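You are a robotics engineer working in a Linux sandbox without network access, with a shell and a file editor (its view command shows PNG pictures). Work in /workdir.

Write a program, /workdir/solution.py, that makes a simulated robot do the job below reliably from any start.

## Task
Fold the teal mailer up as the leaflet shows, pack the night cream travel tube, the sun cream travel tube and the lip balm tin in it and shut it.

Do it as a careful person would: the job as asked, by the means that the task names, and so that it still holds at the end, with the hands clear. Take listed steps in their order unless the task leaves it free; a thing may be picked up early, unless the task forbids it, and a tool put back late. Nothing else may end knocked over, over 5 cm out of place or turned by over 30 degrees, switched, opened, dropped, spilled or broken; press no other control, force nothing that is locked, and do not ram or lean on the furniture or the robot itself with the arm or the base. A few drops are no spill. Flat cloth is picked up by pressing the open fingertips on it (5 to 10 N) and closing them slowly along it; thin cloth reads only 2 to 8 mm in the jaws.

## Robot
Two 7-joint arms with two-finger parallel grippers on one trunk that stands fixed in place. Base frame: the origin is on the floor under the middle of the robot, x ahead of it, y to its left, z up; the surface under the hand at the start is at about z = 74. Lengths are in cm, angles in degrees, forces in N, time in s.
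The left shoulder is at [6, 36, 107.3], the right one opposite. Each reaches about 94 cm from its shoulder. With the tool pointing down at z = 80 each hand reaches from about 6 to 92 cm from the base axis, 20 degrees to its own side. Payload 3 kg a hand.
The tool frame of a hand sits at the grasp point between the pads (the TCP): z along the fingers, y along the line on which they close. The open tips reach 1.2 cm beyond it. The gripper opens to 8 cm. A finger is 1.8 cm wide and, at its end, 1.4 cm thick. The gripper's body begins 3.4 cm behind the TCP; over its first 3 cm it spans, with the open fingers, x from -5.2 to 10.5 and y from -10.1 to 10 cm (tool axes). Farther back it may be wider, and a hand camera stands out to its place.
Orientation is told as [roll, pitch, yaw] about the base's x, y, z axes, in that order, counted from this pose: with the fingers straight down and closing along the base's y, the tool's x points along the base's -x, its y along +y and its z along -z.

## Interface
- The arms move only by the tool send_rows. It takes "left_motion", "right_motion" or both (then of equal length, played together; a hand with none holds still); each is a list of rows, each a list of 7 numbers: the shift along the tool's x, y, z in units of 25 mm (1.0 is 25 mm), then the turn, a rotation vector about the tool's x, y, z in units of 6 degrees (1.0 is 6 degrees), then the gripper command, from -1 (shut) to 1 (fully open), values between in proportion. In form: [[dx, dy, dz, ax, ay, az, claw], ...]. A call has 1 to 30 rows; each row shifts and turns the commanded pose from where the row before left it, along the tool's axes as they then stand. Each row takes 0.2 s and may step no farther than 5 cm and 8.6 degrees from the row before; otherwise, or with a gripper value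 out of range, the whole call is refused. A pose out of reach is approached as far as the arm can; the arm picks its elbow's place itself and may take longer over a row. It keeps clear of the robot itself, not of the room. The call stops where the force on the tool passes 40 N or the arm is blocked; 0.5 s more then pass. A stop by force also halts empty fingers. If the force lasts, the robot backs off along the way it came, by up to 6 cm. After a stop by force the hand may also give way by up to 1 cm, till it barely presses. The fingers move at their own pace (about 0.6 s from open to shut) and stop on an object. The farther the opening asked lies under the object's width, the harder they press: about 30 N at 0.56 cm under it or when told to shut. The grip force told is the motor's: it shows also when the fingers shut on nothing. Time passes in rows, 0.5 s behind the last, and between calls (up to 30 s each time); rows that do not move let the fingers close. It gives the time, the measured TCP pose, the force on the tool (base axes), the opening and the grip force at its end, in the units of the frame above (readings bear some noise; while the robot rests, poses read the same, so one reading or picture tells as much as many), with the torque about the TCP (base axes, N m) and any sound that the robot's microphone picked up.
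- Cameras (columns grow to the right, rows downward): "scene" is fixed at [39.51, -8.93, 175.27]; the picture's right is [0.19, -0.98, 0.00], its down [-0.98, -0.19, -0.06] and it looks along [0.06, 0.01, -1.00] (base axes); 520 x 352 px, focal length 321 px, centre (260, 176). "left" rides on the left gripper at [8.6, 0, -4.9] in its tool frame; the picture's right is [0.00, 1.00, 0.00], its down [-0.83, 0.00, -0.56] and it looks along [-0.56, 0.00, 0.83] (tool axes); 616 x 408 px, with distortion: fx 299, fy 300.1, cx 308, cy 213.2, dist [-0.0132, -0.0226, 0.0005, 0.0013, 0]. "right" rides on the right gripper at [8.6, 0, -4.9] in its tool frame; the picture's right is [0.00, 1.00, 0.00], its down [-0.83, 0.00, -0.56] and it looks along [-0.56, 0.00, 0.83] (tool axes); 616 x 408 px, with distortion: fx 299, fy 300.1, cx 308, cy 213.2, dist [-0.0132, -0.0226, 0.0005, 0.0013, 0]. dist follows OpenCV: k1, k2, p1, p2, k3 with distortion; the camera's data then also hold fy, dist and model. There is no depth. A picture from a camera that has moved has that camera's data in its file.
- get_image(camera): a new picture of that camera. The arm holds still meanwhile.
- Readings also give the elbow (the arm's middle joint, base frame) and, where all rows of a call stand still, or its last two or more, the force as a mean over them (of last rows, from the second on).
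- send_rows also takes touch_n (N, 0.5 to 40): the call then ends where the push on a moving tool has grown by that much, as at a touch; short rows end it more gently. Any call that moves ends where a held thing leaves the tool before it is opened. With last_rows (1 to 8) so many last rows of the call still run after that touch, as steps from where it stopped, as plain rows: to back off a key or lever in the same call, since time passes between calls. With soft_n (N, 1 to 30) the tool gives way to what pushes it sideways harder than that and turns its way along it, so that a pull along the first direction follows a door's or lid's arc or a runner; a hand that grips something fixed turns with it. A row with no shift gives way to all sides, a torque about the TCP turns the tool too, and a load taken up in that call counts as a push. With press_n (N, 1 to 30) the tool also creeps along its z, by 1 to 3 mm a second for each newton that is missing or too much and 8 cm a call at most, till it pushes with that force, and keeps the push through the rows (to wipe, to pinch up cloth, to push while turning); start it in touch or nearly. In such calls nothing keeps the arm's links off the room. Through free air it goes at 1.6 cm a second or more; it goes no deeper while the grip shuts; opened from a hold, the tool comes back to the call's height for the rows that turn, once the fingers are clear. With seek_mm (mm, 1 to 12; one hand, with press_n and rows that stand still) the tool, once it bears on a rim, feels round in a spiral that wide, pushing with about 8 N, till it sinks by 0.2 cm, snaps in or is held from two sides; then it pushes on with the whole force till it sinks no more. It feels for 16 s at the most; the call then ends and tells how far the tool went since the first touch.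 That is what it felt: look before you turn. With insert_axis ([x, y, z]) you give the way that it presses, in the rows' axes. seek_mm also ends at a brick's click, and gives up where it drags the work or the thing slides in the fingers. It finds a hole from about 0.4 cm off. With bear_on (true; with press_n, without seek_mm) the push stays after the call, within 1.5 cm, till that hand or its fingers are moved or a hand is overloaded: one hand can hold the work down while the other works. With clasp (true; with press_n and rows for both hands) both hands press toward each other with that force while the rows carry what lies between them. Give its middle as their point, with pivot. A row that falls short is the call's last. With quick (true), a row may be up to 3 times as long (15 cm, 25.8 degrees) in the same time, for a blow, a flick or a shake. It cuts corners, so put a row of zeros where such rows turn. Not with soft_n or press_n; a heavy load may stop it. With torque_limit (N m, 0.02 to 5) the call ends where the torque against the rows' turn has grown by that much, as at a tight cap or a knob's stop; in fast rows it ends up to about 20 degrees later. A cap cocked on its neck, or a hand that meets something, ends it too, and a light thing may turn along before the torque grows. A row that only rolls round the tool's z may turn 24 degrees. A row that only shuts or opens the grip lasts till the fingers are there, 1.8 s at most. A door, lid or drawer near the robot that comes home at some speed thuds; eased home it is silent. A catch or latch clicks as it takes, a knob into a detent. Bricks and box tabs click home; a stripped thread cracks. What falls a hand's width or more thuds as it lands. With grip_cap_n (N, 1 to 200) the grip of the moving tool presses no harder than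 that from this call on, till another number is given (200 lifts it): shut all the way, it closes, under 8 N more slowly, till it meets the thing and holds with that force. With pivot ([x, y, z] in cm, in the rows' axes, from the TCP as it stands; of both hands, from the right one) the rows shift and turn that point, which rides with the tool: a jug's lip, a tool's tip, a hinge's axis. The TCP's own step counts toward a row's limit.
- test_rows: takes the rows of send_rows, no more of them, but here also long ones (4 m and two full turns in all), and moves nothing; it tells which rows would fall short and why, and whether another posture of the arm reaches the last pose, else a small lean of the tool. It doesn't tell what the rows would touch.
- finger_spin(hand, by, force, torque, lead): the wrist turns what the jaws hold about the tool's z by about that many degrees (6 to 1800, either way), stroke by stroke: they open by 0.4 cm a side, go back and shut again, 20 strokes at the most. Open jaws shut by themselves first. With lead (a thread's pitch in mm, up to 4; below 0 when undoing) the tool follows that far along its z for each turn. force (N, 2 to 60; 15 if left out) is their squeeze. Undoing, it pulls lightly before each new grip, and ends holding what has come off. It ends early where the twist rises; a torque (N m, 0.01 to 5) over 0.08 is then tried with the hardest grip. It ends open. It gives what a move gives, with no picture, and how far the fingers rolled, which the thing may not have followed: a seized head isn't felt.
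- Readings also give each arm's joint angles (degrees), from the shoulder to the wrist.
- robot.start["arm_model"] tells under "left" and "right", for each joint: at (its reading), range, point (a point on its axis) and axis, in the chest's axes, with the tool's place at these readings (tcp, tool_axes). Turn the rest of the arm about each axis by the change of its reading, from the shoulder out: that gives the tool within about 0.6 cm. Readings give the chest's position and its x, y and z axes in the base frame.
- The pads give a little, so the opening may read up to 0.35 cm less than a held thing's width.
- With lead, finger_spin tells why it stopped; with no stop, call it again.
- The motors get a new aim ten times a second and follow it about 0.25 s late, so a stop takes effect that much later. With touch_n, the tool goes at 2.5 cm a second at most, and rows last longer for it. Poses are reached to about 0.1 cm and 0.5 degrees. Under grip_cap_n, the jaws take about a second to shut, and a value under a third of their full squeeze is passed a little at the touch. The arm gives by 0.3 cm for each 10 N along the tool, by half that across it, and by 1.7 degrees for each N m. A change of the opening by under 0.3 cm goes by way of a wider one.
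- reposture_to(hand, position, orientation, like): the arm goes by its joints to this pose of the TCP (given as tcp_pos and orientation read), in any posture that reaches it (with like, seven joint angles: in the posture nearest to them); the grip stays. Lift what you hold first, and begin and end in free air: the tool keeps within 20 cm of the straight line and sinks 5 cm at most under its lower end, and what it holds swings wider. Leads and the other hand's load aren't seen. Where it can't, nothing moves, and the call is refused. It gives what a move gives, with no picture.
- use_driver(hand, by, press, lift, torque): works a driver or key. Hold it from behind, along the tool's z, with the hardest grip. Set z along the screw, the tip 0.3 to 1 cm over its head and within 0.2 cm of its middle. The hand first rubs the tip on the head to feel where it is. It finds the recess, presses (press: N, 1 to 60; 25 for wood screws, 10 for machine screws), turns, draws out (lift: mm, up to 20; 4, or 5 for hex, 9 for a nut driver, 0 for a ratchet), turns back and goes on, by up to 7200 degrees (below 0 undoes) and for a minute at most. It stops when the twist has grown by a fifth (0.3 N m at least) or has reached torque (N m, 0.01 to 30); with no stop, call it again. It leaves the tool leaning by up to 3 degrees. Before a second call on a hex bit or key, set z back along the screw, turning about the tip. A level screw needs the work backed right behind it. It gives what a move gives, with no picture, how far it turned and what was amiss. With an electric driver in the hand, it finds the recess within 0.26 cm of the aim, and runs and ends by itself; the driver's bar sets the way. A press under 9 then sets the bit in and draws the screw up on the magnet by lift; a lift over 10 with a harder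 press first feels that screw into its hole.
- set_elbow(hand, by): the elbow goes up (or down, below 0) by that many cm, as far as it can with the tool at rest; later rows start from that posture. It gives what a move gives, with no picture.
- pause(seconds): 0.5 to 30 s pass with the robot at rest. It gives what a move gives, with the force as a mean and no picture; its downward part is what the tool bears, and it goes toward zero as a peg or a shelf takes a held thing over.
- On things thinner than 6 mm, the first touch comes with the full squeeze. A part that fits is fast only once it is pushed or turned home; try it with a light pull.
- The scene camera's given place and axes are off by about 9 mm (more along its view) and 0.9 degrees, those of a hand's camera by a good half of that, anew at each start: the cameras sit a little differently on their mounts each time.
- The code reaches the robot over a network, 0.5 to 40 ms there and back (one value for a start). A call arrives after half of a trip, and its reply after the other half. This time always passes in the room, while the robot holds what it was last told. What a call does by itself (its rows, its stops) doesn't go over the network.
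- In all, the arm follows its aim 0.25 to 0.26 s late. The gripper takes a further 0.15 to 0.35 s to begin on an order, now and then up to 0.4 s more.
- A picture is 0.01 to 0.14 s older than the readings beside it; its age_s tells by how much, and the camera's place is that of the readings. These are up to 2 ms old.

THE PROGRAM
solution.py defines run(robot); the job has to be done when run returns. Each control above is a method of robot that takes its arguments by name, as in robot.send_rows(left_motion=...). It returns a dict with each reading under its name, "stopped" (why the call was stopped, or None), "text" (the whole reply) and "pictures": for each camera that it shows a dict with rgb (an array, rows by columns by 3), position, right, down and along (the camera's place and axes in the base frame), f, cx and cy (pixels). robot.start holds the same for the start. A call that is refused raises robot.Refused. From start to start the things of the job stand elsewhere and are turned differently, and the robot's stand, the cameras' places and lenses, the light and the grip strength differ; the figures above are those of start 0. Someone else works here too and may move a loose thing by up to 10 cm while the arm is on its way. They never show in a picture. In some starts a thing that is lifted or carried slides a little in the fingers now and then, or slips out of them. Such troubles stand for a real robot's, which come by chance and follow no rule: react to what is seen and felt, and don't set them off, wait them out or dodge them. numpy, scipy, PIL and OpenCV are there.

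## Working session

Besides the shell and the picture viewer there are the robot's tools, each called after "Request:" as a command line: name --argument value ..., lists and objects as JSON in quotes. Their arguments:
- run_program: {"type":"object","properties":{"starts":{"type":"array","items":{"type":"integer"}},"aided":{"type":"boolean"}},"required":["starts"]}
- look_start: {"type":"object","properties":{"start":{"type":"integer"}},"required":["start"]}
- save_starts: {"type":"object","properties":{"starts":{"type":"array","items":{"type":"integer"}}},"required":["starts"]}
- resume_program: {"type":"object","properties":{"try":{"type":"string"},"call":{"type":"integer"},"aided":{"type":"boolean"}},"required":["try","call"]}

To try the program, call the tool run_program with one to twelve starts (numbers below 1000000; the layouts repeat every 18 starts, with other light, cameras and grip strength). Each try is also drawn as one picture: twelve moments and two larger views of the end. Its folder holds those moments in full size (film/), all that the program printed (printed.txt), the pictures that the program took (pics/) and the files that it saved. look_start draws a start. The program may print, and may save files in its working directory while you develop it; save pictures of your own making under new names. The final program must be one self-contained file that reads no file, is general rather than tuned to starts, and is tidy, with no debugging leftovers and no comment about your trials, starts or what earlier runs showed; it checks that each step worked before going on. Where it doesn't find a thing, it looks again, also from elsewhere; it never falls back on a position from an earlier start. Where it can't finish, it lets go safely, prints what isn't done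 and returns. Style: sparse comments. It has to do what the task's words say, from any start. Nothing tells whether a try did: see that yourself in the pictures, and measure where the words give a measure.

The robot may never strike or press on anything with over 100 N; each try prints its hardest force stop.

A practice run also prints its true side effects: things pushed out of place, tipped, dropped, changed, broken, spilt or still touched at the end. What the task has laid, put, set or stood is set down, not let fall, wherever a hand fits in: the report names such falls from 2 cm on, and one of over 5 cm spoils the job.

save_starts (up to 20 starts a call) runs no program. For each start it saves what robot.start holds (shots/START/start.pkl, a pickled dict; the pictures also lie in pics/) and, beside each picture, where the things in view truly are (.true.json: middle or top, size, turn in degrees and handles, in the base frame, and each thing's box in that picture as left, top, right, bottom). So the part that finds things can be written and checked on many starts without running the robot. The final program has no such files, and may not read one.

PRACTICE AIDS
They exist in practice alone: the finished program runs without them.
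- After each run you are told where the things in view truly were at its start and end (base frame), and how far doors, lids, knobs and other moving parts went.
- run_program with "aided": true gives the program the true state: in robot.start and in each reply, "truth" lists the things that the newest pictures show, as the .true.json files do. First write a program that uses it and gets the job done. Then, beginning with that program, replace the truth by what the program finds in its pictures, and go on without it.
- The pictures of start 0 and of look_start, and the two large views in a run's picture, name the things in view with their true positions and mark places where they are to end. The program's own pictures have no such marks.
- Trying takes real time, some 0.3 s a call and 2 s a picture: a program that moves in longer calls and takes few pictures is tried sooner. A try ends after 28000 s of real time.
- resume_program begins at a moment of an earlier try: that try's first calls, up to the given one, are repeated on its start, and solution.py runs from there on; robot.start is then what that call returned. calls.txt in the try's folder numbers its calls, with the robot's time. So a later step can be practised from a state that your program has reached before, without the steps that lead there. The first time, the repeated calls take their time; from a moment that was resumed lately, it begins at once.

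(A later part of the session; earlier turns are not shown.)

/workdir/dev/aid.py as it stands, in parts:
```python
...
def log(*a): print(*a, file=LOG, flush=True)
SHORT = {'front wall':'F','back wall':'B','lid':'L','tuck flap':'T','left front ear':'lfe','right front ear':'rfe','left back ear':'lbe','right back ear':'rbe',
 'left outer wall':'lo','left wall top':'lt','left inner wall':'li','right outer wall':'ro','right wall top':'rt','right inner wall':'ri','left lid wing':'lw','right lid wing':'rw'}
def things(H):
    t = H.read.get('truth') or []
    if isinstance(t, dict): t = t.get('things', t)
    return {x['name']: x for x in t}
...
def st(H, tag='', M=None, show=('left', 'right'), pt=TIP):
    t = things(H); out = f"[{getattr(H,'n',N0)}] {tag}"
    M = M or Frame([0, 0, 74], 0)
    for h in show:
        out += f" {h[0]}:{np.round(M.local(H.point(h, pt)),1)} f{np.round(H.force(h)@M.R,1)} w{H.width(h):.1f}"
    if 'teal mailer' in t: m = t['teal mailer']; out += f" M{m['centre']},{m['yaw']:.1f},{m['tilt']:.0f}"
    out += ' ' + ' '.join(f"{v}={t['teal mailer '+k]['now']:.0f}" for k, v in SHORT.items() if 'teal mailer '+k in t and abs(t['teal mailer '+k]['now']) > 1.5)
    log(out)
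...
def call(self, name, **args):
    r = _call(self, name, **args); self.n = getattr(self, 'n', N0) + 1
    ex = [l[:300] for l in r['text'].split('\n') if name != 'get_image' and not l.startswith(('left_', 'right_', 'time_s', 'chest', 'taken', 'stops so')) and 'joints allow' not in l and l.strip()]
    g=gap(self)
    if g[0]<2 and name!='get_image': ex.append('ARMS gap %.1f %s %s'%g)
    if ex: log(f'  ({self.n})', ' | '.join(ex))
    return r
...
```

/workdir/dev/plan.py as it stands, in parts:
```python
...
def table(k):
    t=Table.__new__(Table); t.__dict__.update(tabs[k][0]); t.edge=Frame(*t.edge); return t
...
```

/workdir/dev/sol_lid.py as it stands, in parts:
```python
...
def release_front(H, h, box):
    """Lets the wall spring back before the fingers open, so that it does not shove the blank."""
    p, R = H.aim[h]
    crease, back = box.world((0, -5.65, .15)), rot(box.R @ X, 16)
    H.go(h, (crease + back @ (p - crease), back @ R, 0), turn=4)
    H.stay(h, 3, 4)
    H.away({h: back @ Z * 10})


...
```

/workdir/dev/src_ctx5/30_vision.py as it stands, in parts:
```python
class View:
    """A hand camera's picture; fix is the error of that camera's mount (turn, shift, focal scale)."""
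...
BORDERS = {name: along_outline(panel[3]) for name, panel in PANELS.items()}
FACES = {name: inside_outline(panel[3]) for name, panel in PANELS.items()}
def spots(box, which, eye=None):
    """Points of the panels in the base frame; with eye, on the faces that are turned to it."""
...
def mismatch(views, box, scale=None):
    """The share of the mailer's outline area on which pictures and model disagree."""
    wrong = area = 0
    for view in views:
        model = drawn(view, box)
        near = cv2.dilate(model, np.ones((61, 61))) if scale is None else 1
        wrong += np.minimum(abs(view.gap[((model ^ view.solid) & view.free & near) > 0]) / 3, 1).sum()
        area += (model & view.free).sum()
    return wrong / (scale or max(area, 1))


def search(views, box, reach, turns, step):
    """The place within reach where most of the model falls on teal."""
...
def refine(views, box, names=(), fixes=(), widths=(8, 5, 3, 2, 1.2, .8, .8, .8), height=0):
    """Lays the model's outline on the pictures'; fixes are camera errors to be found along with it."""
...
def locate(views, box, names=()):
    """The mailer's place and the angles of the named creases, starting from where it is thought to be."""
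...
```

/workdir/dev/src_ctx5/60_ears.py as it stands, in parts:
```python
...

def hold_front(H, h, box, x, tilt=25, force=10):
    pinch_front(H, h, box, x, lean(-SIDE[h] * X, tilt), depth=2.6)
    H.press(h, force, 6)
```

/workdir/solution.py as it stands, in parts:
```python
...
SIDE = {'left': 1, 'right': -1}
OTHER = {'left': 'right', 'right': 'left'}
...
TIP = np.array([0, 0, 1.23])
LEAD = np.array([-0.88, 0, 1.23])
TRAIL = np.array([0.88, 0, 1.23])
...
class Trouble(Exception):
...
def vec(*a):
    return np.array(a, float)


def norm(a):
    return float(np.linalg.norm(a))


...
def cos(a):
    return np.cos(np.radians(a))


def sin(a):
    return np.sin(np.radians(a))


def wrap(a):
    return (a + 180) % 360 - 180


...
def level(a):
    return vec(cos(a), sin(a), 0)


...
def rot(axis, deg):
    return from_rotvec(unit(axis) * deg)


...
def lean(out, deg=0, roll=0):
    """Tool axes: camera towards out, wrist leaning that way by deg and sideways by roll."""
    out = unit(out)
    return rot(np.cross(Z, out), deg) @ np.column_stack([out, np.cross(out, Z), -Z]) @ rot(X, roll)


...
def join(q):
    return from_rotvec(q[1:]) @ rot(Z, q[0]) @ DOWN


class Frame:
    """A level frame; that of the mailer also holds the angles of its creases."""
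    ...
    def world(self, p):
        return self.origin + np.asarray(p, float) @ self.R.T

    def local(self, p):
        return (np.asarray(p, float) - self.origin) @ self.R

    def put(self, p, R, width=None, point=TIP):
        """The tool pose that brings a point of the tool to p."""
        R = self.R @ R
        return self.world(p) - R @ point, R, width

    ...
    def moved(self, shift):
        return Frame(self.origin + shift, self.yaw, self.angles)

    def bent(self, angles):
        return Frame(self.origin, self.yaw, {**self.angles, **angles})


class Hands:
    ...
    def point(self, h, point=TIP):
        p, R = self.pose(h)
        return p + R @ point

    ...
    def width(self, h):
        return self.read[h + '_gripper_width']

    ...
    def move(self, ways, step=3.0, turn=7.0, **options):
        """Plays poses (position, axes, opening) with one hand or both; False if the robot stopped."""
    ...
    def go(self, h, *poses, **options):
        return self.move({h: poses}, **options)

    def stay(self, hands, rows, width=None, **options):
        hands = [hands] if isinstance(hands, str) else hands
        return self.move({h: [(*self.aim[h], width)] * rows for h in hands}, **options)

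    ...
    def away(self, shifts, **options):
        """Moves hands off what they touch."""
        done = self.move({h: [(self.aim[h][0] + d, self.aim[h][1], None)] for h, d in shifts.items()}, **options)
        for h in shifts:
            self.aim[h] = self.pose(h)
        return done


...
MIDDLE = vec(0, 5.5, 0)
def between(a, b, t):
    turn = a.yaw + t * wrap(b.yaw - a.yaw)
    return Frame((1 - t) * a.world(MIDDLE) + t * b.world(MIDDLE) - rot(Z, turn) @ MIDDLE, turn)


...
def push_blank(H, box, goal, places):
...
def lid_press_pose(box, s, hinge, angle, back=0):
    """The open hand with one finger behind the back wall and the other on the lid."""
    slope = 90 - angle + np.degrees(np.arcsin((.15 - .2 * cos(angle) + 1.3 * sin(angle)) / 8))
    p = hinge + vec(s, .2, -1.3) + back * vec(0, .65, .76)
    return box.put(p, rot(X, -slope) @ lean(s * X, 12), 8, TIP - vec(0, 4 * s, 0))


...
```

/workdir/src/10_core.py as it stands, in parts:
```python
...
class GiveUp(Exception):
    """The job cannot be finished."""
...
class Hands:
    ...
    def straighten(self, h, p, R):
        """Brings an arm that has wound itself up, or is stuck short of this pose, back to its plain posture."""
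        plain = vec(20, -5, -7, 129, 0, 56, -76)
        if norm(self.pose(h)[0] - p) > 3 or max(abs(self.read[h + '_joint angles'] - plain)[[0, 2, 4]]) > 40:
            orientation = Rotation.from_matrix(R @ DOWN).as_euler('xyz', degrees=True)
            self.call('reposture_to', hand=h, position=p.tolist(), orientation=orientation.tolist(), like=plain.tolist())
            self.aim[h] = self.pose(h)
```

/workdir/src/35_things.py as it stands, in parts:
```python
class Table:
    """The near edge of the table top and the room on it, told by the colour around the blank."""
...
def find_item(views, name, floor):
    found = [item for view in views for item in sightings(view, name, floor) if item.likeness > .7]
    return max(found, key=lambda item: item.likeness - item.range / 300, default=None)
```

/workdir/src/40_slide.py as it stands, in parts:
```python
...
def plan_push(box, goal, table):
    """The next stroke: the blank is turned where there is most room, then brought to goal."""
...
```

```bash
cd /workdir && cat > src/50_walls.py <<'EOF'


def hold(H, h, box, p, R, width, force, up=10):
    """Presses the card to the table."""
    p = vec(*p)
    H.go(h, box.put(p + up * Z, R, width, TRAIL), box.put(p + .35 * Z, R, width, TRAIL))
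    H.press(h, force)


def arc(box, out, angles, radii, leans, along=0, width=0):
    """Poses of a finger that pushes the front or back wall up from outside."""
    return [box.put(out * (5.65 + r * cos(a) + .15 * sin(a)) + np.cross(Z, out) * along + Z * (.15 + r * sin(a) - .15 * cos(a)),
                    lean(out, tilt), width, LEAD) for a, r, tilt in zip(angles, radii, leans)]


def fold_front(H, box):
    """The wall juts out over the table edge; a finger gets under it and folds it well past upright."""
    hold(H, 'left', box, (0, 1.3, .3), lean(Y, 33), 8, 16)
    near = np.interp(box.origin[0], [39.3, 43.7], [1, 0])
    tilt, radius, depth = 33 - 18 * near, 4.6 + .25 * near, 1.9 + 1.3 * near
    H.go('right', *[box.put((0, -5.65 - r, z), lean(-Y, t), 4, LEAD)
                    for r, z, t in ((7.3, 8, .7 * tilt), (7.3, -depth, .75 * tilt), (radius, -depth, tilt))])
    st(H, 'under', box)  #DBG
    angles = np.arange(0, 144, 6.)
    way = arc(box, -Y, angles, np.interp(angles, [0, 40, 140], [radius, 4.55, 4.4]),
              np.interp(angles, [0, 30, 70, 140], [tilt + 2, 42 - 22 * near, 43, 42]), width=4)
    H.go('right', box.put((0, -5.65 - radius, -1), lean(-Y, tilt), 4, LEAD), *way, step=1)
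    st(H, 'front over', box)  #DBG
    H.go('right', *way[:11:-2], box.put((0, -10, 9), lean(-Y, 25), 4, LEAD))
    H.away({'left': 12 * Z})


def fold_back(H, box):
    """The tuck juts out over the table edge; lifting it folds the back wall, where the leverage is greatest."""
    hold(H, 'left', box, (14.8, -1.5, .3), lean(X, 33), 3.5, 14, up=14)
    near = np.interp(box.origin[0], [48, 53], [1, 0])
    tilt, depth = 33 - 11 * near, 2.3 + .8 * near
    H.go('right', *[box.put((4.5, y, z), lean(Y, t), 0, LEAD)
                    for y, z, t in ((28.3, 7, 10), (28.3, -depth, .6 * tilt), (25.9 + .2 * near, -depth, tilt))])
    st(H, 'under', box)  #DBG
    angles = np.arange(-4, 145, 4.)
    way = arc(box, Y, angles, np.interp(angles, [0, 25, 85, 125], [20.2 + .2 * near, 20, 19.5, 12]),
              np.interp(angles, [0, 40, 85, 105, 140], [tilt, 33, 55, 50, 30]), along=-4.5)
    H.go('right', *way)
    st(H, 'back over', box)  #DBG
    H.go('right', *way[:15:-2], box.put((4.5, 20, 17), lean(Y, 30), 0, LEAD))
    H.away({'left': box.R @ vec(4, 0, 12)})


def pinch_front(H, h, box, x, tilt=0, depth=2.6):
    R, y = lean(-SIDE[h] * X, tilt), -5.65 - max(1.05, 3 * cos(box.angle('front')))
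    H.go(h, box.put((x, y, 10), R, 5), box.put((x, y, 5.6 - depth), R, 5))
    H.go(h, box.put((x, -5.65, 5.6 - depth), R, 3), step=.5)
    H.stay(h, 4, 0)
    if H.width(h) > .9:
        raise Trouble('the front wall is not alone between the fingers')


def hold_front(H, h, box, x, tilt=25, depth=2.6):
    pinch_front(H, h, box, x, tilt, depth)
    H.press(h, 10, 6)
    st(H, 'hold', box, [h])  #DBG


def swung(box, pose, crease, deg):
    """A pose turned about the front or back crease."""
    c, R = box.world((0, crease, .15)), rot(box.R @ X, deg)
    return c + R @ (pose[0] - c), R @ pose[1], None


def release_front(H, h, box, loose, lift=.35):
    """A loose wall is led back before the fingers open, so that it does not shove the blank."""
    back = 16 * loose
    H.go(h, swung(box, (H.aim[h][0] + lift * Z, H.aim[h][1]), -5.65, back), turn=4)
    H.stay(h, 3, 4 if loose else 3)
    H.away({h: rot(box.R @ X, back) @ Z * 10})


def drag(H, box, goal, loose):
    """Slides the mailer to goal by its front wall."""
    pinch_front(H, 'right', box, 0, depth=3 if loose else 2.5)
    grip = box.local(H.aim['right'][0]), box.R.T @ H.aim['right'][1]
    turn, n = wrap(goal.yaw - box.yaw), 2 + int(abs(wrap(goal.yaw - box.yaw)) / 4.5 + norm(goal.origin - box.origin) / 4)
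    frames = [Frame(box.origin + (goal.origin - box.origin) * t, box.yaw + turn * t) for t in np.linspace(0, 1, n)]
    H.go('right', *[f.put(grip[0] + .25 * Z, grip[1], 0, 0 * Z) for f in frames], goal.put(*grip, 0, 0 * Z))
    st(H, 'dragged', goal, ['right'])  #DBG
    release_front(H, 'right', goal, loose, 0)
EOF
python3 - <<'EOF'
s=open('/workdir/src/60_ears.py').read()
s=s[:s.index("def hold_front")].rstrip()+"\n"
open('/workdir/src/60_ears.py','w').write(s)
EOF
cat > src/70_sides.py <<'EOF'


def across(box, s, x, y, z, tilt, width, edge):
    """Fingers closing across a side wall; the point is edge inwards of the middle between their tips."""
    return box.put((s * x, y, z), lean(-Y, 0, -s * tilt), width, vec(0, s * edge, 1.23))


def raise_way(box, s, angles):
    return [across(box, s, 9.33 + 10.8 * cos(a) + .15 * sin(a), np.interp(a, [20, 70], [-3.1, -1.5]),
                   .15 + 10.8 * sin(a) - .15 * cos(a), np.interp(a, [8, 30], [25, 35]), 0, 1.4) for a in angles]


def lift_side(H, h, box):
    """The holder tips the box back so that a finger gets under the flat side, which is then raised."""
    s, holder = -SIDE[h], OTHER[h]
    H.away({holder: .35 * Z})
    flat = H.aim[holder]
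    H.go(holder, *[swung(box, flat, 5.65, -a) for a in (7, 14, 21)])
    H.go(h, *[across(box, s, x, -3.1, z, tilt, 0, 1.4) for x, z, tilt in ((23, 9, 25), (23, 1.6, 25), (20.6, 1.6, 25), (20.2, 2, 28))])
    H.go(holder, *[swung(box, flat, 5.65, -a) for a in (14, 7, 0)])
    H.press(holder, 10, 5)
    H.go(h, *raise_way(box, s, (16, 24, 32, 45, 60, 75, 90)), step=1.5)
    st(H, 'lifted', box)  #DBG


def raise_side(H, h, box):
    """Raises a side that already stands ajar."""
    s = -SIDE[h]
    H.go(h, across(box, s, 22, -2.5, 15, 20, 0, 1.4), across(box, s, 22, -2.5, 5, 30, 0, 1.4), *raise_way(box, s, (26,)))
    H.go(h, *raise_way(box, s, (35, 45, 60, 75, 90)), step=1.5)
    st(H, 'raised', box)  #DBG


def roll_side(H, h, box):
    """Rolls the inner wall over the ears, pinches the double wall and presses it home with the palm."""
    s = -SIDE[h]
    over = [across(box, s, 9.2 + r * cos(a) + .2 * sin(a), -1.5, 5.95 + r * sin(a) - .2 * cos(a), tilt, w, w / 2 + 1.4)
            for a, r, tilt, w in ((105, 4.7, 35, 0), (120, 4.6, 32, 2), (135, 4.6, 28, 4), (150, 4.6, 22, 4))]
    down = [across(box, s, x, -1.5, z, tilt, 4, -2) for x, z, tilt in ((10.0, 5.6, 17), (9.7, 4.6, 12), (9.6, 3.6, 6), (9.8, 1.8, 0))]
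    H.go(h, *over, *down, step=1)
    st(H, 'rolled', box)  #DBG
    H.go(h, across(box, s, 9, -1.5, 1.7, 0, 0, 0), step=.5)
    H.stay(h, 4, 0)
    st(H, 'pinched', box)  #DBG
    H.stay(h, 3, 2)
    H.press(h, 12)
    st(H, 'seated', box)  #DBG
    H.stay(h, 2, 4)
    H.away({h: 9 * Z})


def brace(H, box):
    """The level left hand draws the left back ear forward, which sets the back wall upright, and bears on both left ears."""
    corner = vec(-.9, -3.4, 1.23)

    def pose(x, y, z, roll):
        return box.put((-x, y, z), lean(X, -82) @ rot(Z, -roll), 6.8, corner)

    H.go('left', box.put((-30, -6, 23), lean(-Y), 6.8), pose(17, 6.6, 12, 4), pose(14, 6.6, 6.4, 4), pose(8.6, 6.6, 6.4, 4))
    H.press('left', 6, 8)
    st(H, 'touch', box, ['left'])  #DBG
    for y, roll in ((5.8, 4), (5, 4), (4.2, 2), (3.4, 0)):
        z = box.local(H.point('left', corner))[2]
        H.go('left', pose(8.6, y, z, roll), step=.15, press_n=6, insert_axis=(-H.aim['left'][1][2]).tolist())
    H.press('left', 16, 8)
    st(H, 'braced', box)  #DBG
EOF
cat > src/75_pack.py <<'EOF'


# Where each item is to lie in the box, in the order of packing.
SLOTS = {'lip balm tin': (0, -2.6), 'sun cream tube': (3.8, .3), 'night cream tube': (-3.8, .3)}


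def spine(name, item):
    return item.world(np.outer(np.linspace(-4, 4, 5) * (ITEMS[name][0] is TUBE), X))


def apart(a, b):
    return float(np.linalg.norm(np.atleast_2d(a)[:, None, :2] - np.atleast_2d(b)[:, :2], axis=2).min())


def grip_pose(h, name, item, others):
    """A tube is gripped near its cap, the tin so that the fingers have most room."""
    if ITEMS[name][0] is TUBE:
        middle = 180 - 76 * SIDE[h]
        return item.world((.8, 0, 1.85)), lean(level(middle + np.clip(wrap(item.yaw - middle), -155, 155)))

    def room(a):
        return min(apart([item.origin + s * 4.2 * level(a + 90) for s in (1, -1)], others), 5) - abs(a - 180) / 200

    return item.world((0, 0, 1.85)), lean(level(max((180, 140, 220, 100, 260), key=room)))


def parking_place(name, item, others, sweep, table):
    """The nearest place on the item's side where it is out of the way."""
    side, first = np.sign(item.origin[1]), max(table.edge.origin[0] + 8, 46)
    places = np.array([(x, side * y, table.z) for x in np.arange(first, 70) for y in np.arange(37, 54)])
    costs = [norm(p - item.origin) + 9 * max(7 - room, 0) + 9 * max(33 - apart(p, sweep), 0)
             + 9 * max(9 - apart(spine(name, Frame(p, 180)), others), 0) + .5 * abs(p[0] - 56)
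             for p, room in zip(places, table.room(places, standing=True))]
    return Frame(places[np.argmin(costs)], 180)
EOF
cat > src/80_lid.py <<'EOF'


def lid_point(along, deep, angle):
    """A place on the lid, seen from the side; angle counts from upright."""
    return vec(0, 5.65, 5.65) + along * vec(0, -sin(angle), cos(angle)) - deep * vec(0, cos(angle), sin(angle))


def fold_wing(H, h, box):
    """The hand reaches in from the side, sweeps the wing round and pinches it flat against the lid."""
    s = -SIDE[h]

    def pose(x, y, width=3.4, z=12.4):
        return box.put((s * x, y, z), lean(s * X, 72), width, LEAD + vec(0, width / 2 * s, 0))

    sweep = [(8.2 + 3.6 * cos(w) + .15 * sin(w), 6.9 - 3.6 * sin(w) + .15 * cos(w)) for w in (0, 20, 40, 60, 80)]
    H.go(h, pose(18, 10, z=18), pose(15, 10), pose(11.8, 10))
    H.go(h, *[pose(x, y) for x, y in [*sweep, (8.3, 2.8), (7.4, 2.5), (5.4, 2.5)]], step=1.2)
    H.go(h, pose(5.4, 3.9, 2.2), step=.4)
    H.go(h, pose(5.4, 5.65, 0), step=.4)
    H.stay(h, 5)
    st(H, 'wing pinched', box)  #DBG
    H.go(h, pose(5.4, 3.2), step=.4)
    H.go(h, pose(6, 2.8), pose(13, 2.8), pose(18, 2.8, z=18), step=1.5)


def fold_tuck(H, box):
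    """The right hand grips the tuck by its corner, creases it and brings the lid halfway down."""
    def pose(lid, fold, width=0, back=0):
        turn, R = rot(X, lid + fold), lean(X, 68)
        return box.put(lid_point(10.95, 0, lid) + turn @ (vec(5.6, 0, 2.1) - back * R[:, 2]), turn @ R, width)

    lid, fold = (box.angle(name) * (box.angle(name) > 8) for name in ('lid', 'tuck'))
    H.go('right', pose(lid, fold, 5, 9), pose(lid, fold, 5))
    H.stay('right', 4, 0)
    H.press('right', 5, 5)
    st(H, 'tuck held', box, ['right'])  #DBG
    way = ((0, 26), (0, 52), (2, 76), (10, 55), (20, 42), (30, 36), (40, 32), (48, 28))
    H.go('right', *[pose(a, b) for a, b in way if a > lid or fold == 0], step=1, turn=5)
    st(H, 'tuck carried', box, ['right'])  #DBG


def shut_lid(H, box, held):
    """The left hand backs the box and presses the lid, while a right finger steers the tuck in behind the front wall."""
    def press(angle, back=0):
        slope = 90 - angle + np.degrees(np.arcsin((.15 - .2 * cos(angle) + 1.3 * sin(angle)) / 8))
        return box.put(vec(-1, 5.85, 4.35) + back * vec(0, .65, .76), rot(X, -slope) @ lean(-X, 12), 8, TIP + 4 * Y)

    def push(angle, fold, radius, off=0):
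        p = lid_point(10.95 + radius * cos(fold) + (.15 + off) * sin(fold), radius * sin(fold) - (.15 + off) * cos(fold), angle)
        return box.put(p + np.interp(angle, [58, 68], [.35, 0]) * Y, lean(-Y, np.interp(angle + fold, [110, 170], [10, 35])), 0, LEAD)

    H.go('left', press(50, 8), press(50, 2))
    H.go('left', press(52), step=1)
    st(H, 'lid met', box)  #DBG
    if held:
        H.stay('right', 3, 4)
        H.away({'right': Z - 9 * H.aim['right'][1][:, 2]})
    H.go('left', press(58), step=1)
    H.go('right', box.put((14, -14, 20), lean(X, 10), 0), box.put((0, -14, 18), lean(-Y, 10), 0), push(58, 35, 3.5, 2))
    H.go('right', *[push(58, fold, r) for fold, r in ((50, 3.5), (65, 3.5), (80, 3.5), (95, 3.3), (116, 3.2))], step=1)
    st(H, 'tuck pushed', box)  #DBG
    for angle, fold, r in ((63, 115, 3), (68, 111, 2.6), (73, 107, 2.2)):
        H.move({'right': [push(angle, fold, r)], 'left': [press(angle)]}, step=1)
        st(H, 'down', box)  #DBG
    H.away({'right': box.R @ vec(0, -5, 3)})
    H.go('left', press(80), press(86), press(91), step=.5, turn=3)
    st(H, 'shut', box)  #DBG
    H.go('left', press(91, 6))
EOF
cat > src/90_job.py <<'EOF'


def ears(s):
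    return [('back ear', s), ('front ear', s)]


def side(s):
    return [('outer', s), ('top', s), ('inner', s)]


class Job:
    # Poses for a round of pictures: x, y to the hand's side, height, heading of the camera, lean.
    ROUND = ((44, 21, 34, 180, 0), (55, 25, 30, 90, 0), (58, 21, 30, 0, 0), (55, 22, 19, 90, -22), (52, 30, 17, 90, 20))

    def __init__(self, robot):
        self.H = Hands(robot)
        self.fixes = {h: np.zeros(7) for h in SIDE}
        self.box, self.table, self.z = None, None, 74.0
        self.guesses, self.creases = [], []
        self.items, self.packed = {}, set()
        self.left_to_do = ['folding the mailer', *(f'packing the {name}' for name in SLOTS), 'shutting the lid']

    def snap(self, h):
        return View(h, self.H.call('get_image', camera=h)['pictures'][h], self.H.width(h), self.fixes[h])

    def pictures(self, x, y, z, swing, tilt, middle=0):
        """Takes a picture with each hand, from poses that mirror each other."""
        poses = {h: (vec(x, middle + y * s, self.z + z), lean(level(s * swing), tilt)) for h, s in SIDE.items()}
        self.H.move({h: [(*pose, None), (*pose, 8)] for h, pose in poses.items()}, miss=np.inf)
        if swing == 90 and not tilt:
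            for h, pose in poses.items():
                self.H.straighten(h, *pose)
        return [self.snap(h) for h in SIDE]

    def survey(self):
        """Finds the blank, and by it the errors of the hand cameras; then the table and the items."""
        views = self.pictures(*self.ROUND[0])
        for pose in self.ROUND[1:3] + (None,):
            box = locate(views, search(views, Frame((60, 0, self.z), 0), 27, range(-180, 180, 10), 3))
            if box.misfit < .1:
                break
            if pose is None:
                raise GiveUp('the blank was not found')
            views += self.pictures(*pose)
        for pose in self.ROUND[len(views) // 2:]:
            views += self.pictures(*pose, np.clip(box.world(MIDDLE)[1], -8, 8))
        box = refine(views, box, fixes=[*self.fixes.values()], widths=(12, 8, 5, 3, 2, 1.2, .8, .8), height=1)
        self.items = {name: item for name in SLOTS if (item := find_item(views, name, box.origin[2]))}
        self.z = self.feel_table(box, Table(views, box, self.items.values()))
        self.box = refine(views, box.moved((self.z - box.origin[2]) * Z), fixes=[*self.fixes.values()], widths=(3, 2, 1.2, .8, .8))
        self.items = {name: item for name in SLOTS if (item := find_item(views, name, self.z))}
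        self.table = Table(views, self.box, self.items.values())
        self.home = Frame((max(54, self.table.edge.origin[0] + 9), 0, self.z), -90)
        log('survey z %.2f vision %.2f edge' % (self.z, box.origin[2]), self.table.edge.origin[0], self.table.edge.yaw, self.box.fit)  #DBG
        report(self, 'survey')  #DBG

    def feel_table(self, box, table):
        taken = np.vstack([*spots(box, BORDERS), *spots(box, FACES), *(spine(*named) for named in self.items.items())])
        places = [vec(x, y, table.z) for x in range(46, 68, 2) for y in range(18, 50, 2)]
        p = max(places, key=lambda p: min(apart(p, taken) - 3, table.room(p, standing=True)[0], 7) - abs(p[1] - 30) / 50)
        self.H.go('left', *[(p + z * Z, lean(Y), 0) for z in (14, 2.1)])
        self.H.press('left', 5, 12)
        z, force = self.H.point('left')[2], self.H.force('left')[2]
        self.H.away({'left': 16 * Z})
        return z if force > 2.5 and abs(z - table.z) < .8 else table.z

    def expect(self, *outcomes, also=()):
        """Notes what the next action should do to the creases, the likeliest outcome first."""
        self.guesses = [self.box.bent(angles) for angles in (*outcomes, {})]
        self.creases = list(dict.fromkeys([*outcomes[0], *also]))

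    def look(self):
        """Finds the mailer and the angles of the creases that were worked on."""
        guesses, self.guesses = self.guesses or [self.box], []
        x, y, _ = guesses[0].world((0, 3, 0))
        views = self.pictures(np.clip(x - 6, 46, 62), 26, 30, 90, 0, np.clip(y, -10, 10))
        for pose in (self.ROUND[0], self.ROUND[2], None):
            self.box = best_fit(views, guesses, self.creases)
            report(self, 'look')  #DBG
            if self.box.misfit < .06:
                return
            if pose:
                views += self.pictures(*pose)
                guesses += [search(views, self.box, 21, range(-180, 180, 12), 3)]
        raise GiveUp('the mailer does not look as it should')

    def draw_back(self):
        """Lets go and takes both hands out of the box."""
        H = self.H
        for h in SIDE:
            H.aim[h] = H.pose(h)
            if H.aim[h][0][2] < self.z + 25:
                try:
                    H.away({h: .3 * Z})
                    H.stay(h, 3, min(H.width(h) + 2, 8))
                    H.away({h: -8 * H.aim[h][1][:, 2]}, step=1)
                    H.away({h: max(self.z + 24 - H.aim[h][0][2], 1) * Z}, step=2)
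                except Trouble as trouble:
                    print(f'The {h} hand is hindered: {trouble}')

    def until(self, what, done, act, tries=3):
        """Acts and looks until the check holds."""
        for _ in range(tries):
            if done():
                return
            log('==', what, 't=%.0f' % self.H.read['time_s'])  #DBG
            try:
                act()
                self.look()
            except Trouble as trouble:
                print(f'Trouble with {what}: {trouble}')
                log('!! trouble', str(trouble)[:150]); st(self.H, 'trouble', self.box)  #DBG
                self.draw_back()
                self.look()
        if not done():
            raise GiveUp(f'{what} did not succeed')

    def is_at(self, goal, reach, turn):
        miss = abs(goal.local(self.box.origin))
        return bool((miss[:2] < reach).all() and abs(wrap(self.box.yaw - goal.yaw)) < turn)

    def locked(self, s):
        return self.box.angle(('outer', s)) > 78 and sum(map(self.box.angle, side(s))) > 235

    def bring(self, goal, reach=(2.5, 2), turn=5):
        def act():
            self.guesses = [Frame(goal.origin, goal.yaw, self.box.angles), self.box]
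            drag(self.H, self.box, goal, not self.locked(1))

        self.until('moving the mailer', lambda: self.is_at(goal, reach, turn), act)

    def find(self, name, views=()):
        """Looks for an item in these pictures, then from all round."""
        item = find_item(views, name, self.z)
        for pose in ((55, 25, 30, 90, 0), (44, 36, 32, 180, 0), (64, 36, 30, 0, 0), (44, 16, 34, 180, 0), (55, 44, 32, 90, -12)):
            if item is None:
                self.draw_back()
                item = find_item(self.pictures(*pose), name, self.z)
        if item is None:
            raise GiveUp(f'the {name} was not found')
        self.items[name] = item
        report_item(self, name)  #DBG
        return item

    def others(self, name):
        return np.vstack([99 * Y, *(spine(other, item) for other, item in self.items.items() if other not in {name, *self.packed})])

    def pick(self, name):
        """Grips an item after a last look from above; gives the hand and where the item lies in the tool frame."""
        H, item = self.H, self.items.get(name) or self.find(name)
        for _ in range(4):
            h = 'left' if item.origin[1] > 0 else 'right'
            p, R = grip_pose(h, name, item, self.others(name))
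            H.go(h, *[(p + 13 * Z, R, 7)] * 2)
            before, item = item, self.find(name, [self.snap(h)])
            if norm(item.origin - before.origin) < 2.5 and norm(H.aim[h][0] - p) < 14:
                break
        p, R = grip_pose(h, name, item, self.others(name))
        H.go(h, (p + 3 * Z, R, 7))
        if not H.go(h, (p, R, 7), step=.5, touch_n=6):
            raise Trouble(f'a finger came down on the {name}')
        H.stay(h, 5, 0)
        held(self, h, name, 'gripped')  #DBG
        self.check_grip(h, name)
        return h, R.T @ (item.origin - H.pose(h)[0]) * (1, 0, 1)

    def check_grip(self, h, name):
        if abs(self.H.width(h) - ITEMS[name][2]) > .7:
            raise Trouble(f'the {name} is not in the fingers')

    def park(self, name, sweep):
        H = self.H
        h, inside = self.pick(name)
        item, others = self.items[name], self.others(name)
        place, R = parking_place(name, item, others, sweep, self.table), lean(-X)
        up = (1 if apart(np.linspace(item.origin, place.origin, 20), others) > 10 else 3.2) * Z
        p = place.origin - R @ inside
        H.go(h, (H.aim[h][0] + up, H.aim[h][1], 0), (p + up, R, 0), (p + .1 * Z, R, 0), step=2)
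        held(self, h, name, 'parked')  #DBG
        self.check_grip(h, name)
        H.stay(h, 3, 7)
        H.go(h, *[(p + 13 * Z, R, 7)] * 2)
        self.find(name, [self.snap(h)])

    def clear_items(self, goal):
        for name in SLOTS:
            if name not in self.items:
                self.find(name)
        sweep = np.linspace(self.box.world(MIDDLE), goal.world(MIDDLE), 8)
        for name in sorted(SLOTS, key=lambda name: -abs(self.items[name].origin[1])):
            self.until(f'clearing the {name} away', lambda: abs(self.items[name].origin[1]) > 35.5 and apart(self.items[name].origin, sweep) > 31.5,
                       lambda: self.park(name, sweep), 4)

    def push_to(self, goal):
        def stroke():
            to, places = plan_push(self.box, goal, self.table)
            log('   push to', to.origin, to.yaw, places)  #DBG
            self.guesses = [between(self.box, to, t).bent(self.box.angles) for t in (1, .5, 0)]
            push_blank(self.H, self.box, to, places)

        self.until('pushing the blank to the table edge', lambda: self.is_at(goal, (2.5, .6), 4), stroke, 12)

    def fold_walls(self):
        edge = self.table.edge
        at_front, at_back = Frame(edge.world((8.6, 0, 0)), edge.yaw - 90), Frame(edge.world((17.5, 8, 0)), edge.yaw + 140)

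        def front():
            self.push_to(at_front)
            self.expect({'front': 70})
            fold_front(self.H, self.box)

        def back():
            self.bring(at_back, (1.2, 1.2), 3)
            self.expect({'back': 63}, also=['front', 'lid'])
            fold_back(self.H, self.box)

        self.clear_items(at_front)
        self.until('the front wall', lambda: self.box.angle('front') > 55, front)
        self.until('the back wall', lambda: self.box.angle('back') > 48, back)

    def fold_ears(self, h):
        s = -SIDE[h]

        def act():
            self.bring(self.home)
            self.expect(dict.fromkeys(ears(s), 74), also=['front', 'back'])
            hold_front(self.H, OTHER[h], self.box, -5 * s)
            for name, way in zip(ears(s), (back_ear_way, front_ear_way)):
                if self.box.angle(name) < 55:
                    self.H.go(h, *way(self.box, s), step=1.5)
                    st(self.H, name[0], self.box, [h])  #DBG
            self.H.away({h: self.box.R @ vec(10 * s, 0, 8)})
            release_front(self.H, OTHER[h], self.box, True)

        self.until(f'the {h} ears', lambda: min(map(self.box.angle, ears(s))) > 55, act)

    def fold_sides(self):
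        H = self.H

        def rolled(s):
            self.expect(dict.fromkeys(['front', 'back', *ears(s), *side(s)], 89), dict(zip(side(s), (50, 40, 40))), also=ears(-s))

        def loosen():
            self.bring(self.home)
            self.expect({('outer', 1): 45}, also=['front', 'back'])
            hold_front(H, 'left', self.box, -5)
            lift_side(H, 'right', self.box)
            H.go('right', *raise_way(self.box, 1, (75, 60, 45, 38)), across(self.box, 1, 21, -1.5, 12, 20, 0, 1.4))
            release_front(H, 'left', self.box, True)

        def first():
            self.until('loosening the right side', lambda: self.box.angle(('outer', 1)) > 32, loosen)
            self.bring(self.home)
            rolled(1)
            hold_front(H, 'right', self.box, 0, tilt=0)
            brace(H, self.box)
            release_front(H, 'right', self.box, False)
            raise_side(H, 'right', self.box)
            roll_side(H, 'right', self.box)
            H.away({'left': 1.5 * Z})
            H.away({'left': self.box.R @ vec(-8, 0, 6)})

        def second():
            self.bring(self.home)
            rolled(-1)
            hold_front(H, 'right', self.box, 5)
            (raise_side if self.box.angle(('outer', -1)) > 32 else lift_side)(H, 'left', self.box)
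            roll_side(H, 'left', self.box)
            release_front(H, 'right', self.box, False)

        self.until('the right side wall', lambda: self.locked(1), first)
        self.until('the left side wall', lambda: self.locked(-1), second)

    def pack(self, name):
        H, (x, y), R = self.H, SLOTS[name], lean(-Y, 3)
        self.bring(self.home)
        self.creases = ['lid']
        h, inside = self.pick(name)
        box, outside = self.box, -SIDE[h] * 23
        floor = 1.4 - 1.23 + inside[2]

        def pose(x, y, z, width=0):
            return box.put((x, y, z), R, width, inside)

        H.go(h, (H.aim[h][0] + (1.2 if apart(np.linspace(self.items[name].origin, box.world((outside, -2, 0)), 20), self.others(name)) > 10 else 3.2) * Z, H.aim[h][1], 0))
        H.go(h, pose(outside, -2, max(box.local(H.point(h, inside))[2], 1.2)), step=2)
        held(self, h, name, 'beside')  #DBG
        self.check_grip(h, name)
        H.go(h, pose(outside * .8, -2, 6.8), pose(x, min(y, -1), 6.8), pose(x, y, 6.3), step=2)
        held(self, h, name, 'above')  #DBG
        self.check_grip(h, name)
        for shift in (0, .6, -.6, None):
            if shift is None:
                raise Trouble(f'the {name} does not go in')
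            H.go(h, pose(x, y + shift, 6.3))
            if H.go(h, pose(x, y + shift, floor), step=.5, touch_n=6) or box.local(H.point(h, inside))[2] < floor + .6:
                break
            H.away({h: (6.3 - box.local(H.point(h, inside))[2]) * Z})
        held(self, h, name, 'in')  #DBG
        self.check_grip(h, name)
        H.stay(h, 3, H.width(h) + .9)
        H.go(h, *[box.put((x, min(y - 1.3, -1), 12), R)] * 2)
        self.snap(h)
        held(self, h, name, 'left')  #DBG
        self.packed.add(name)

    def fold_wing(self, h):
        wing = 'wing', -SIDE[h]

        def act():
            self.bring(self.home)
            self.expect({wing: 96}, also=['lid'])
            hold_front(self.H, OTHER[h], self.box, .5 * SIDE[h], 6, 2.7)
            fold_wing(self.H, h, self.box)
            self.H.go(h, self.box.put((-26 * SIDE[h], -4, 29), lean(-SIDE[h] * X)))
            release_front(self.H, OTHER[h], self.box, False)

        self.until(f'the {h} wing', lambda: self.box.angle(wing) > 86, act)

    def shut(self):
        def act():
            self.bring(self.home, (2.5, 1.2), 4)
            self.expect({'lid': 90, 'tuck': 90}, {'lid': 47, 'tuck': 45}, {'lid': 20, 'tuck': 40})
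            upright = self.box.angle('lid') < 36
            if upright:
                fold_tuck(self.H, self.box)
            shut_lid(self.H, self.box.moved(self.box.R @ Y * .3 * upright), upright)

        self.until('the lid', lambda: self.box.angle('lid') > 84, act, 4)

    def work(self):
        self.survey()
        self.fold_walls()
        for h in SIDE:
            self.fold_ears(h)
        self.fold_sides()
        self.left_to_do.pop(0)
        for name in SLOTS:
            self.until(f'packing the {name}', lambda: name in self.packed, lambda: self.pack(name), 4)
            self.left_to_do.pop(0)
        for h in SIDE:
            self.fold_wing(h)
        self.shut()


def run(robot):
    job = Job(robot)
    try:
        job.work()
        print('The mailer is folded, packed and shut.')
        log('DONE t=%.0f' % job.H.read['time_s'])  #DBG
    except (GiveUp, Trouble) as reason:
        log('GIVE UP', reason)  #DBG
        job.draw_back()
        print(f'Stopped: {reason}. Not done: {", ".join(job.left_to_do)}.')
EOF
python3 - <<'EOF'
s=open('/workdir/src/30_vision.py').read()
s+='''

def best_fit(views, guesses, names):
    """The first guess that fits well once refined, else the best of a wider search."""
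    for guess in guesses:
        found = refine(views, guess, names)
        found.misfit = mismatch(views, found)
        if found.fit > .8 and found.misfit < .012:
            return found
    return min((locate(views, guess, names) for guess in guesses), key=lambda box: mismatch(views, box, 1))
'''
open('/workdir/src/30_vision.py','w').write(s)
EOF
cat > dev/common.py <<'EOF'
TN={'lip balm tin':'lip balm tin','sun cream tube':'sun cream travel tube','night cream tube':'night cream travel tube'}
def tname(n):
    if isinstance(n,str): return {'front':'front wall','back':'back wall','lid':'lid','tuck':'tuck flap'}[n]
    return ('right ' if n[1]>0 else 'left ')+{'outer':'outer wall','top':'wall top','inner':'inner wall','wing':'lid wing'}.get(n[0],n[0])
def report(J,tag):
    b=J.box; t=things(J.H); out=f"[{J.H.n}] {tag} {b.origin[:2].round(1)} {b.yaw:.1f} fit{b.fit:.2f} mis{getattr(b,'misfit',0):.3f}"
    if 'teal mailer' in t:
        m=t['teal mailer']; out+=f" err{(b.origin-m['centre'])[:2].round(1)} {wrap(b.yaw-m['yaw']):.1f}"+(f" TILT{m['tilt']}" if m['tilt']>1 else '')
    for n in J.creases: out+=f" {SHORT[tname(n)]}={b.angle(n):.0f}/{t.get('teal mailer '+tname(n),{}).get('now',np.nan):.0f}"
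    log(out)
    import pickle; J.looks=getattr(J,'looks',[])+[dict(n=J.H.n,origin=b.origin,yaw=b.yaw,angles=b.angles,creases=J.creases,truth=t)]
    pickle.dump(dict(fixes=J.fixes,looks=J.looks,z=J.z,items={n:(i.origin,i.yaw) for n,i in J.items.items()},packed=J.packed,edge=J.table.edge.origin),open('state.pkl','wb'))
def report_item(J,name):
    i=J.items[name]; t=things(J.H).get(TN[name]); out=f"[{J.H.n}] {name[:5]} at {i.origin[:2].round(1)} {i.yaw:.0f} like{i.likeness:.2f}"
    if t: out+=f" err{i.local([*t['centre'][:2],0])[:2].round(1)}"+(f" {wrap(i.yaw-t['yaw']+90):.0f}" if 'tube' in name else '')
    log(out)
def held(J,h,name,tag):
    H=J.H
    if tag in ('gripped','above'): J.snap(h)
    t=things(H).get(TN[name]); p,R=H.pose(h); out=f"[{H.n}] {name[:5]} {tag} w{H.width(h):.2f} fz{H.force(h)[2]:.1f}"
    if t: out+=f" inhand{(R.T@(t['centre']-p)).round(1)} tilt{t['tilt']:.0f}"+(f" box{J.box.local(t['centre']).round(1)}" if tag in('in','left') else '')
    log(out)
EOF
echo "" > dev/t.py; sed -i 's/^N0 = 0$/N0 = 0; Hands.n = 0/' dev/aid.py; dev/b; python3 -c "import solution"; rm -f log.txt; wc -l solution.py; grep -n "stopped" -r runs/0[34]*/calls.txt | head -3; python3 -m pyflakes solution.py 2>/dev/null | head
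```

```text
1332 solution.py
```

```bash
cd /workdir && python3 - <<'EOF'
s=open('src/90_job.py').read()
s=s.replace("floor = 1.4 - 1.23 + inside[2]","floor = 2.63 - inside[2]")
s=s.replace("pose(outside * .8, -2, 6.8), pose(x, min(y, -1), 6.8)","pose(outside * .8, -2, 7.3), pose(x, min(y, -1), 7.3)")
open('src/90_job.py','w').write(s)
s=open('src/50_walls.py').read()
s=s.replace("H.stay(h, 3, 4 if loose else 3)","H.stay(h, 3, 4)")
open('src/50_walls.py','w').write(s)
EOF
dev/b; cat > dev/L <<'EOF'
#!/bin/bash
# dev/L RUN START [grep pattern] [width]
for d in /workdir/runs/$1_start${2:-*}/; do echo "## $(basename $d) $(tail -1 $d/calls.txt)"; cat $d/log.txt | sed 's/np.float64//g; s/array//g; s/the force on the tool passed its limit/FORCE/; s/ (the readings are from after the stop); the commanded pose is now the measured one//; s/hand out of reach, approached as far as the arm can: row[0-9, ]*/SHORT/; s/ (1 is at the shoulder)//; s/  */ /g; s/\[ /[/g; s/ \]/]/g' | sed -E "${Q:+s, [lr]([fb]e|[oti])=[0-9]+( |$),\2,g; s, [lr]([fb]e|[oti])=[0-9]+( |$),\2,g}" | grep -E "${3:-.}" | cut -c1-${4:-240}; grep -A12 Traceback $d/printed.txt | tail -6; done
EOF
chmod +x dev/L
```

```text
(no output)
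```

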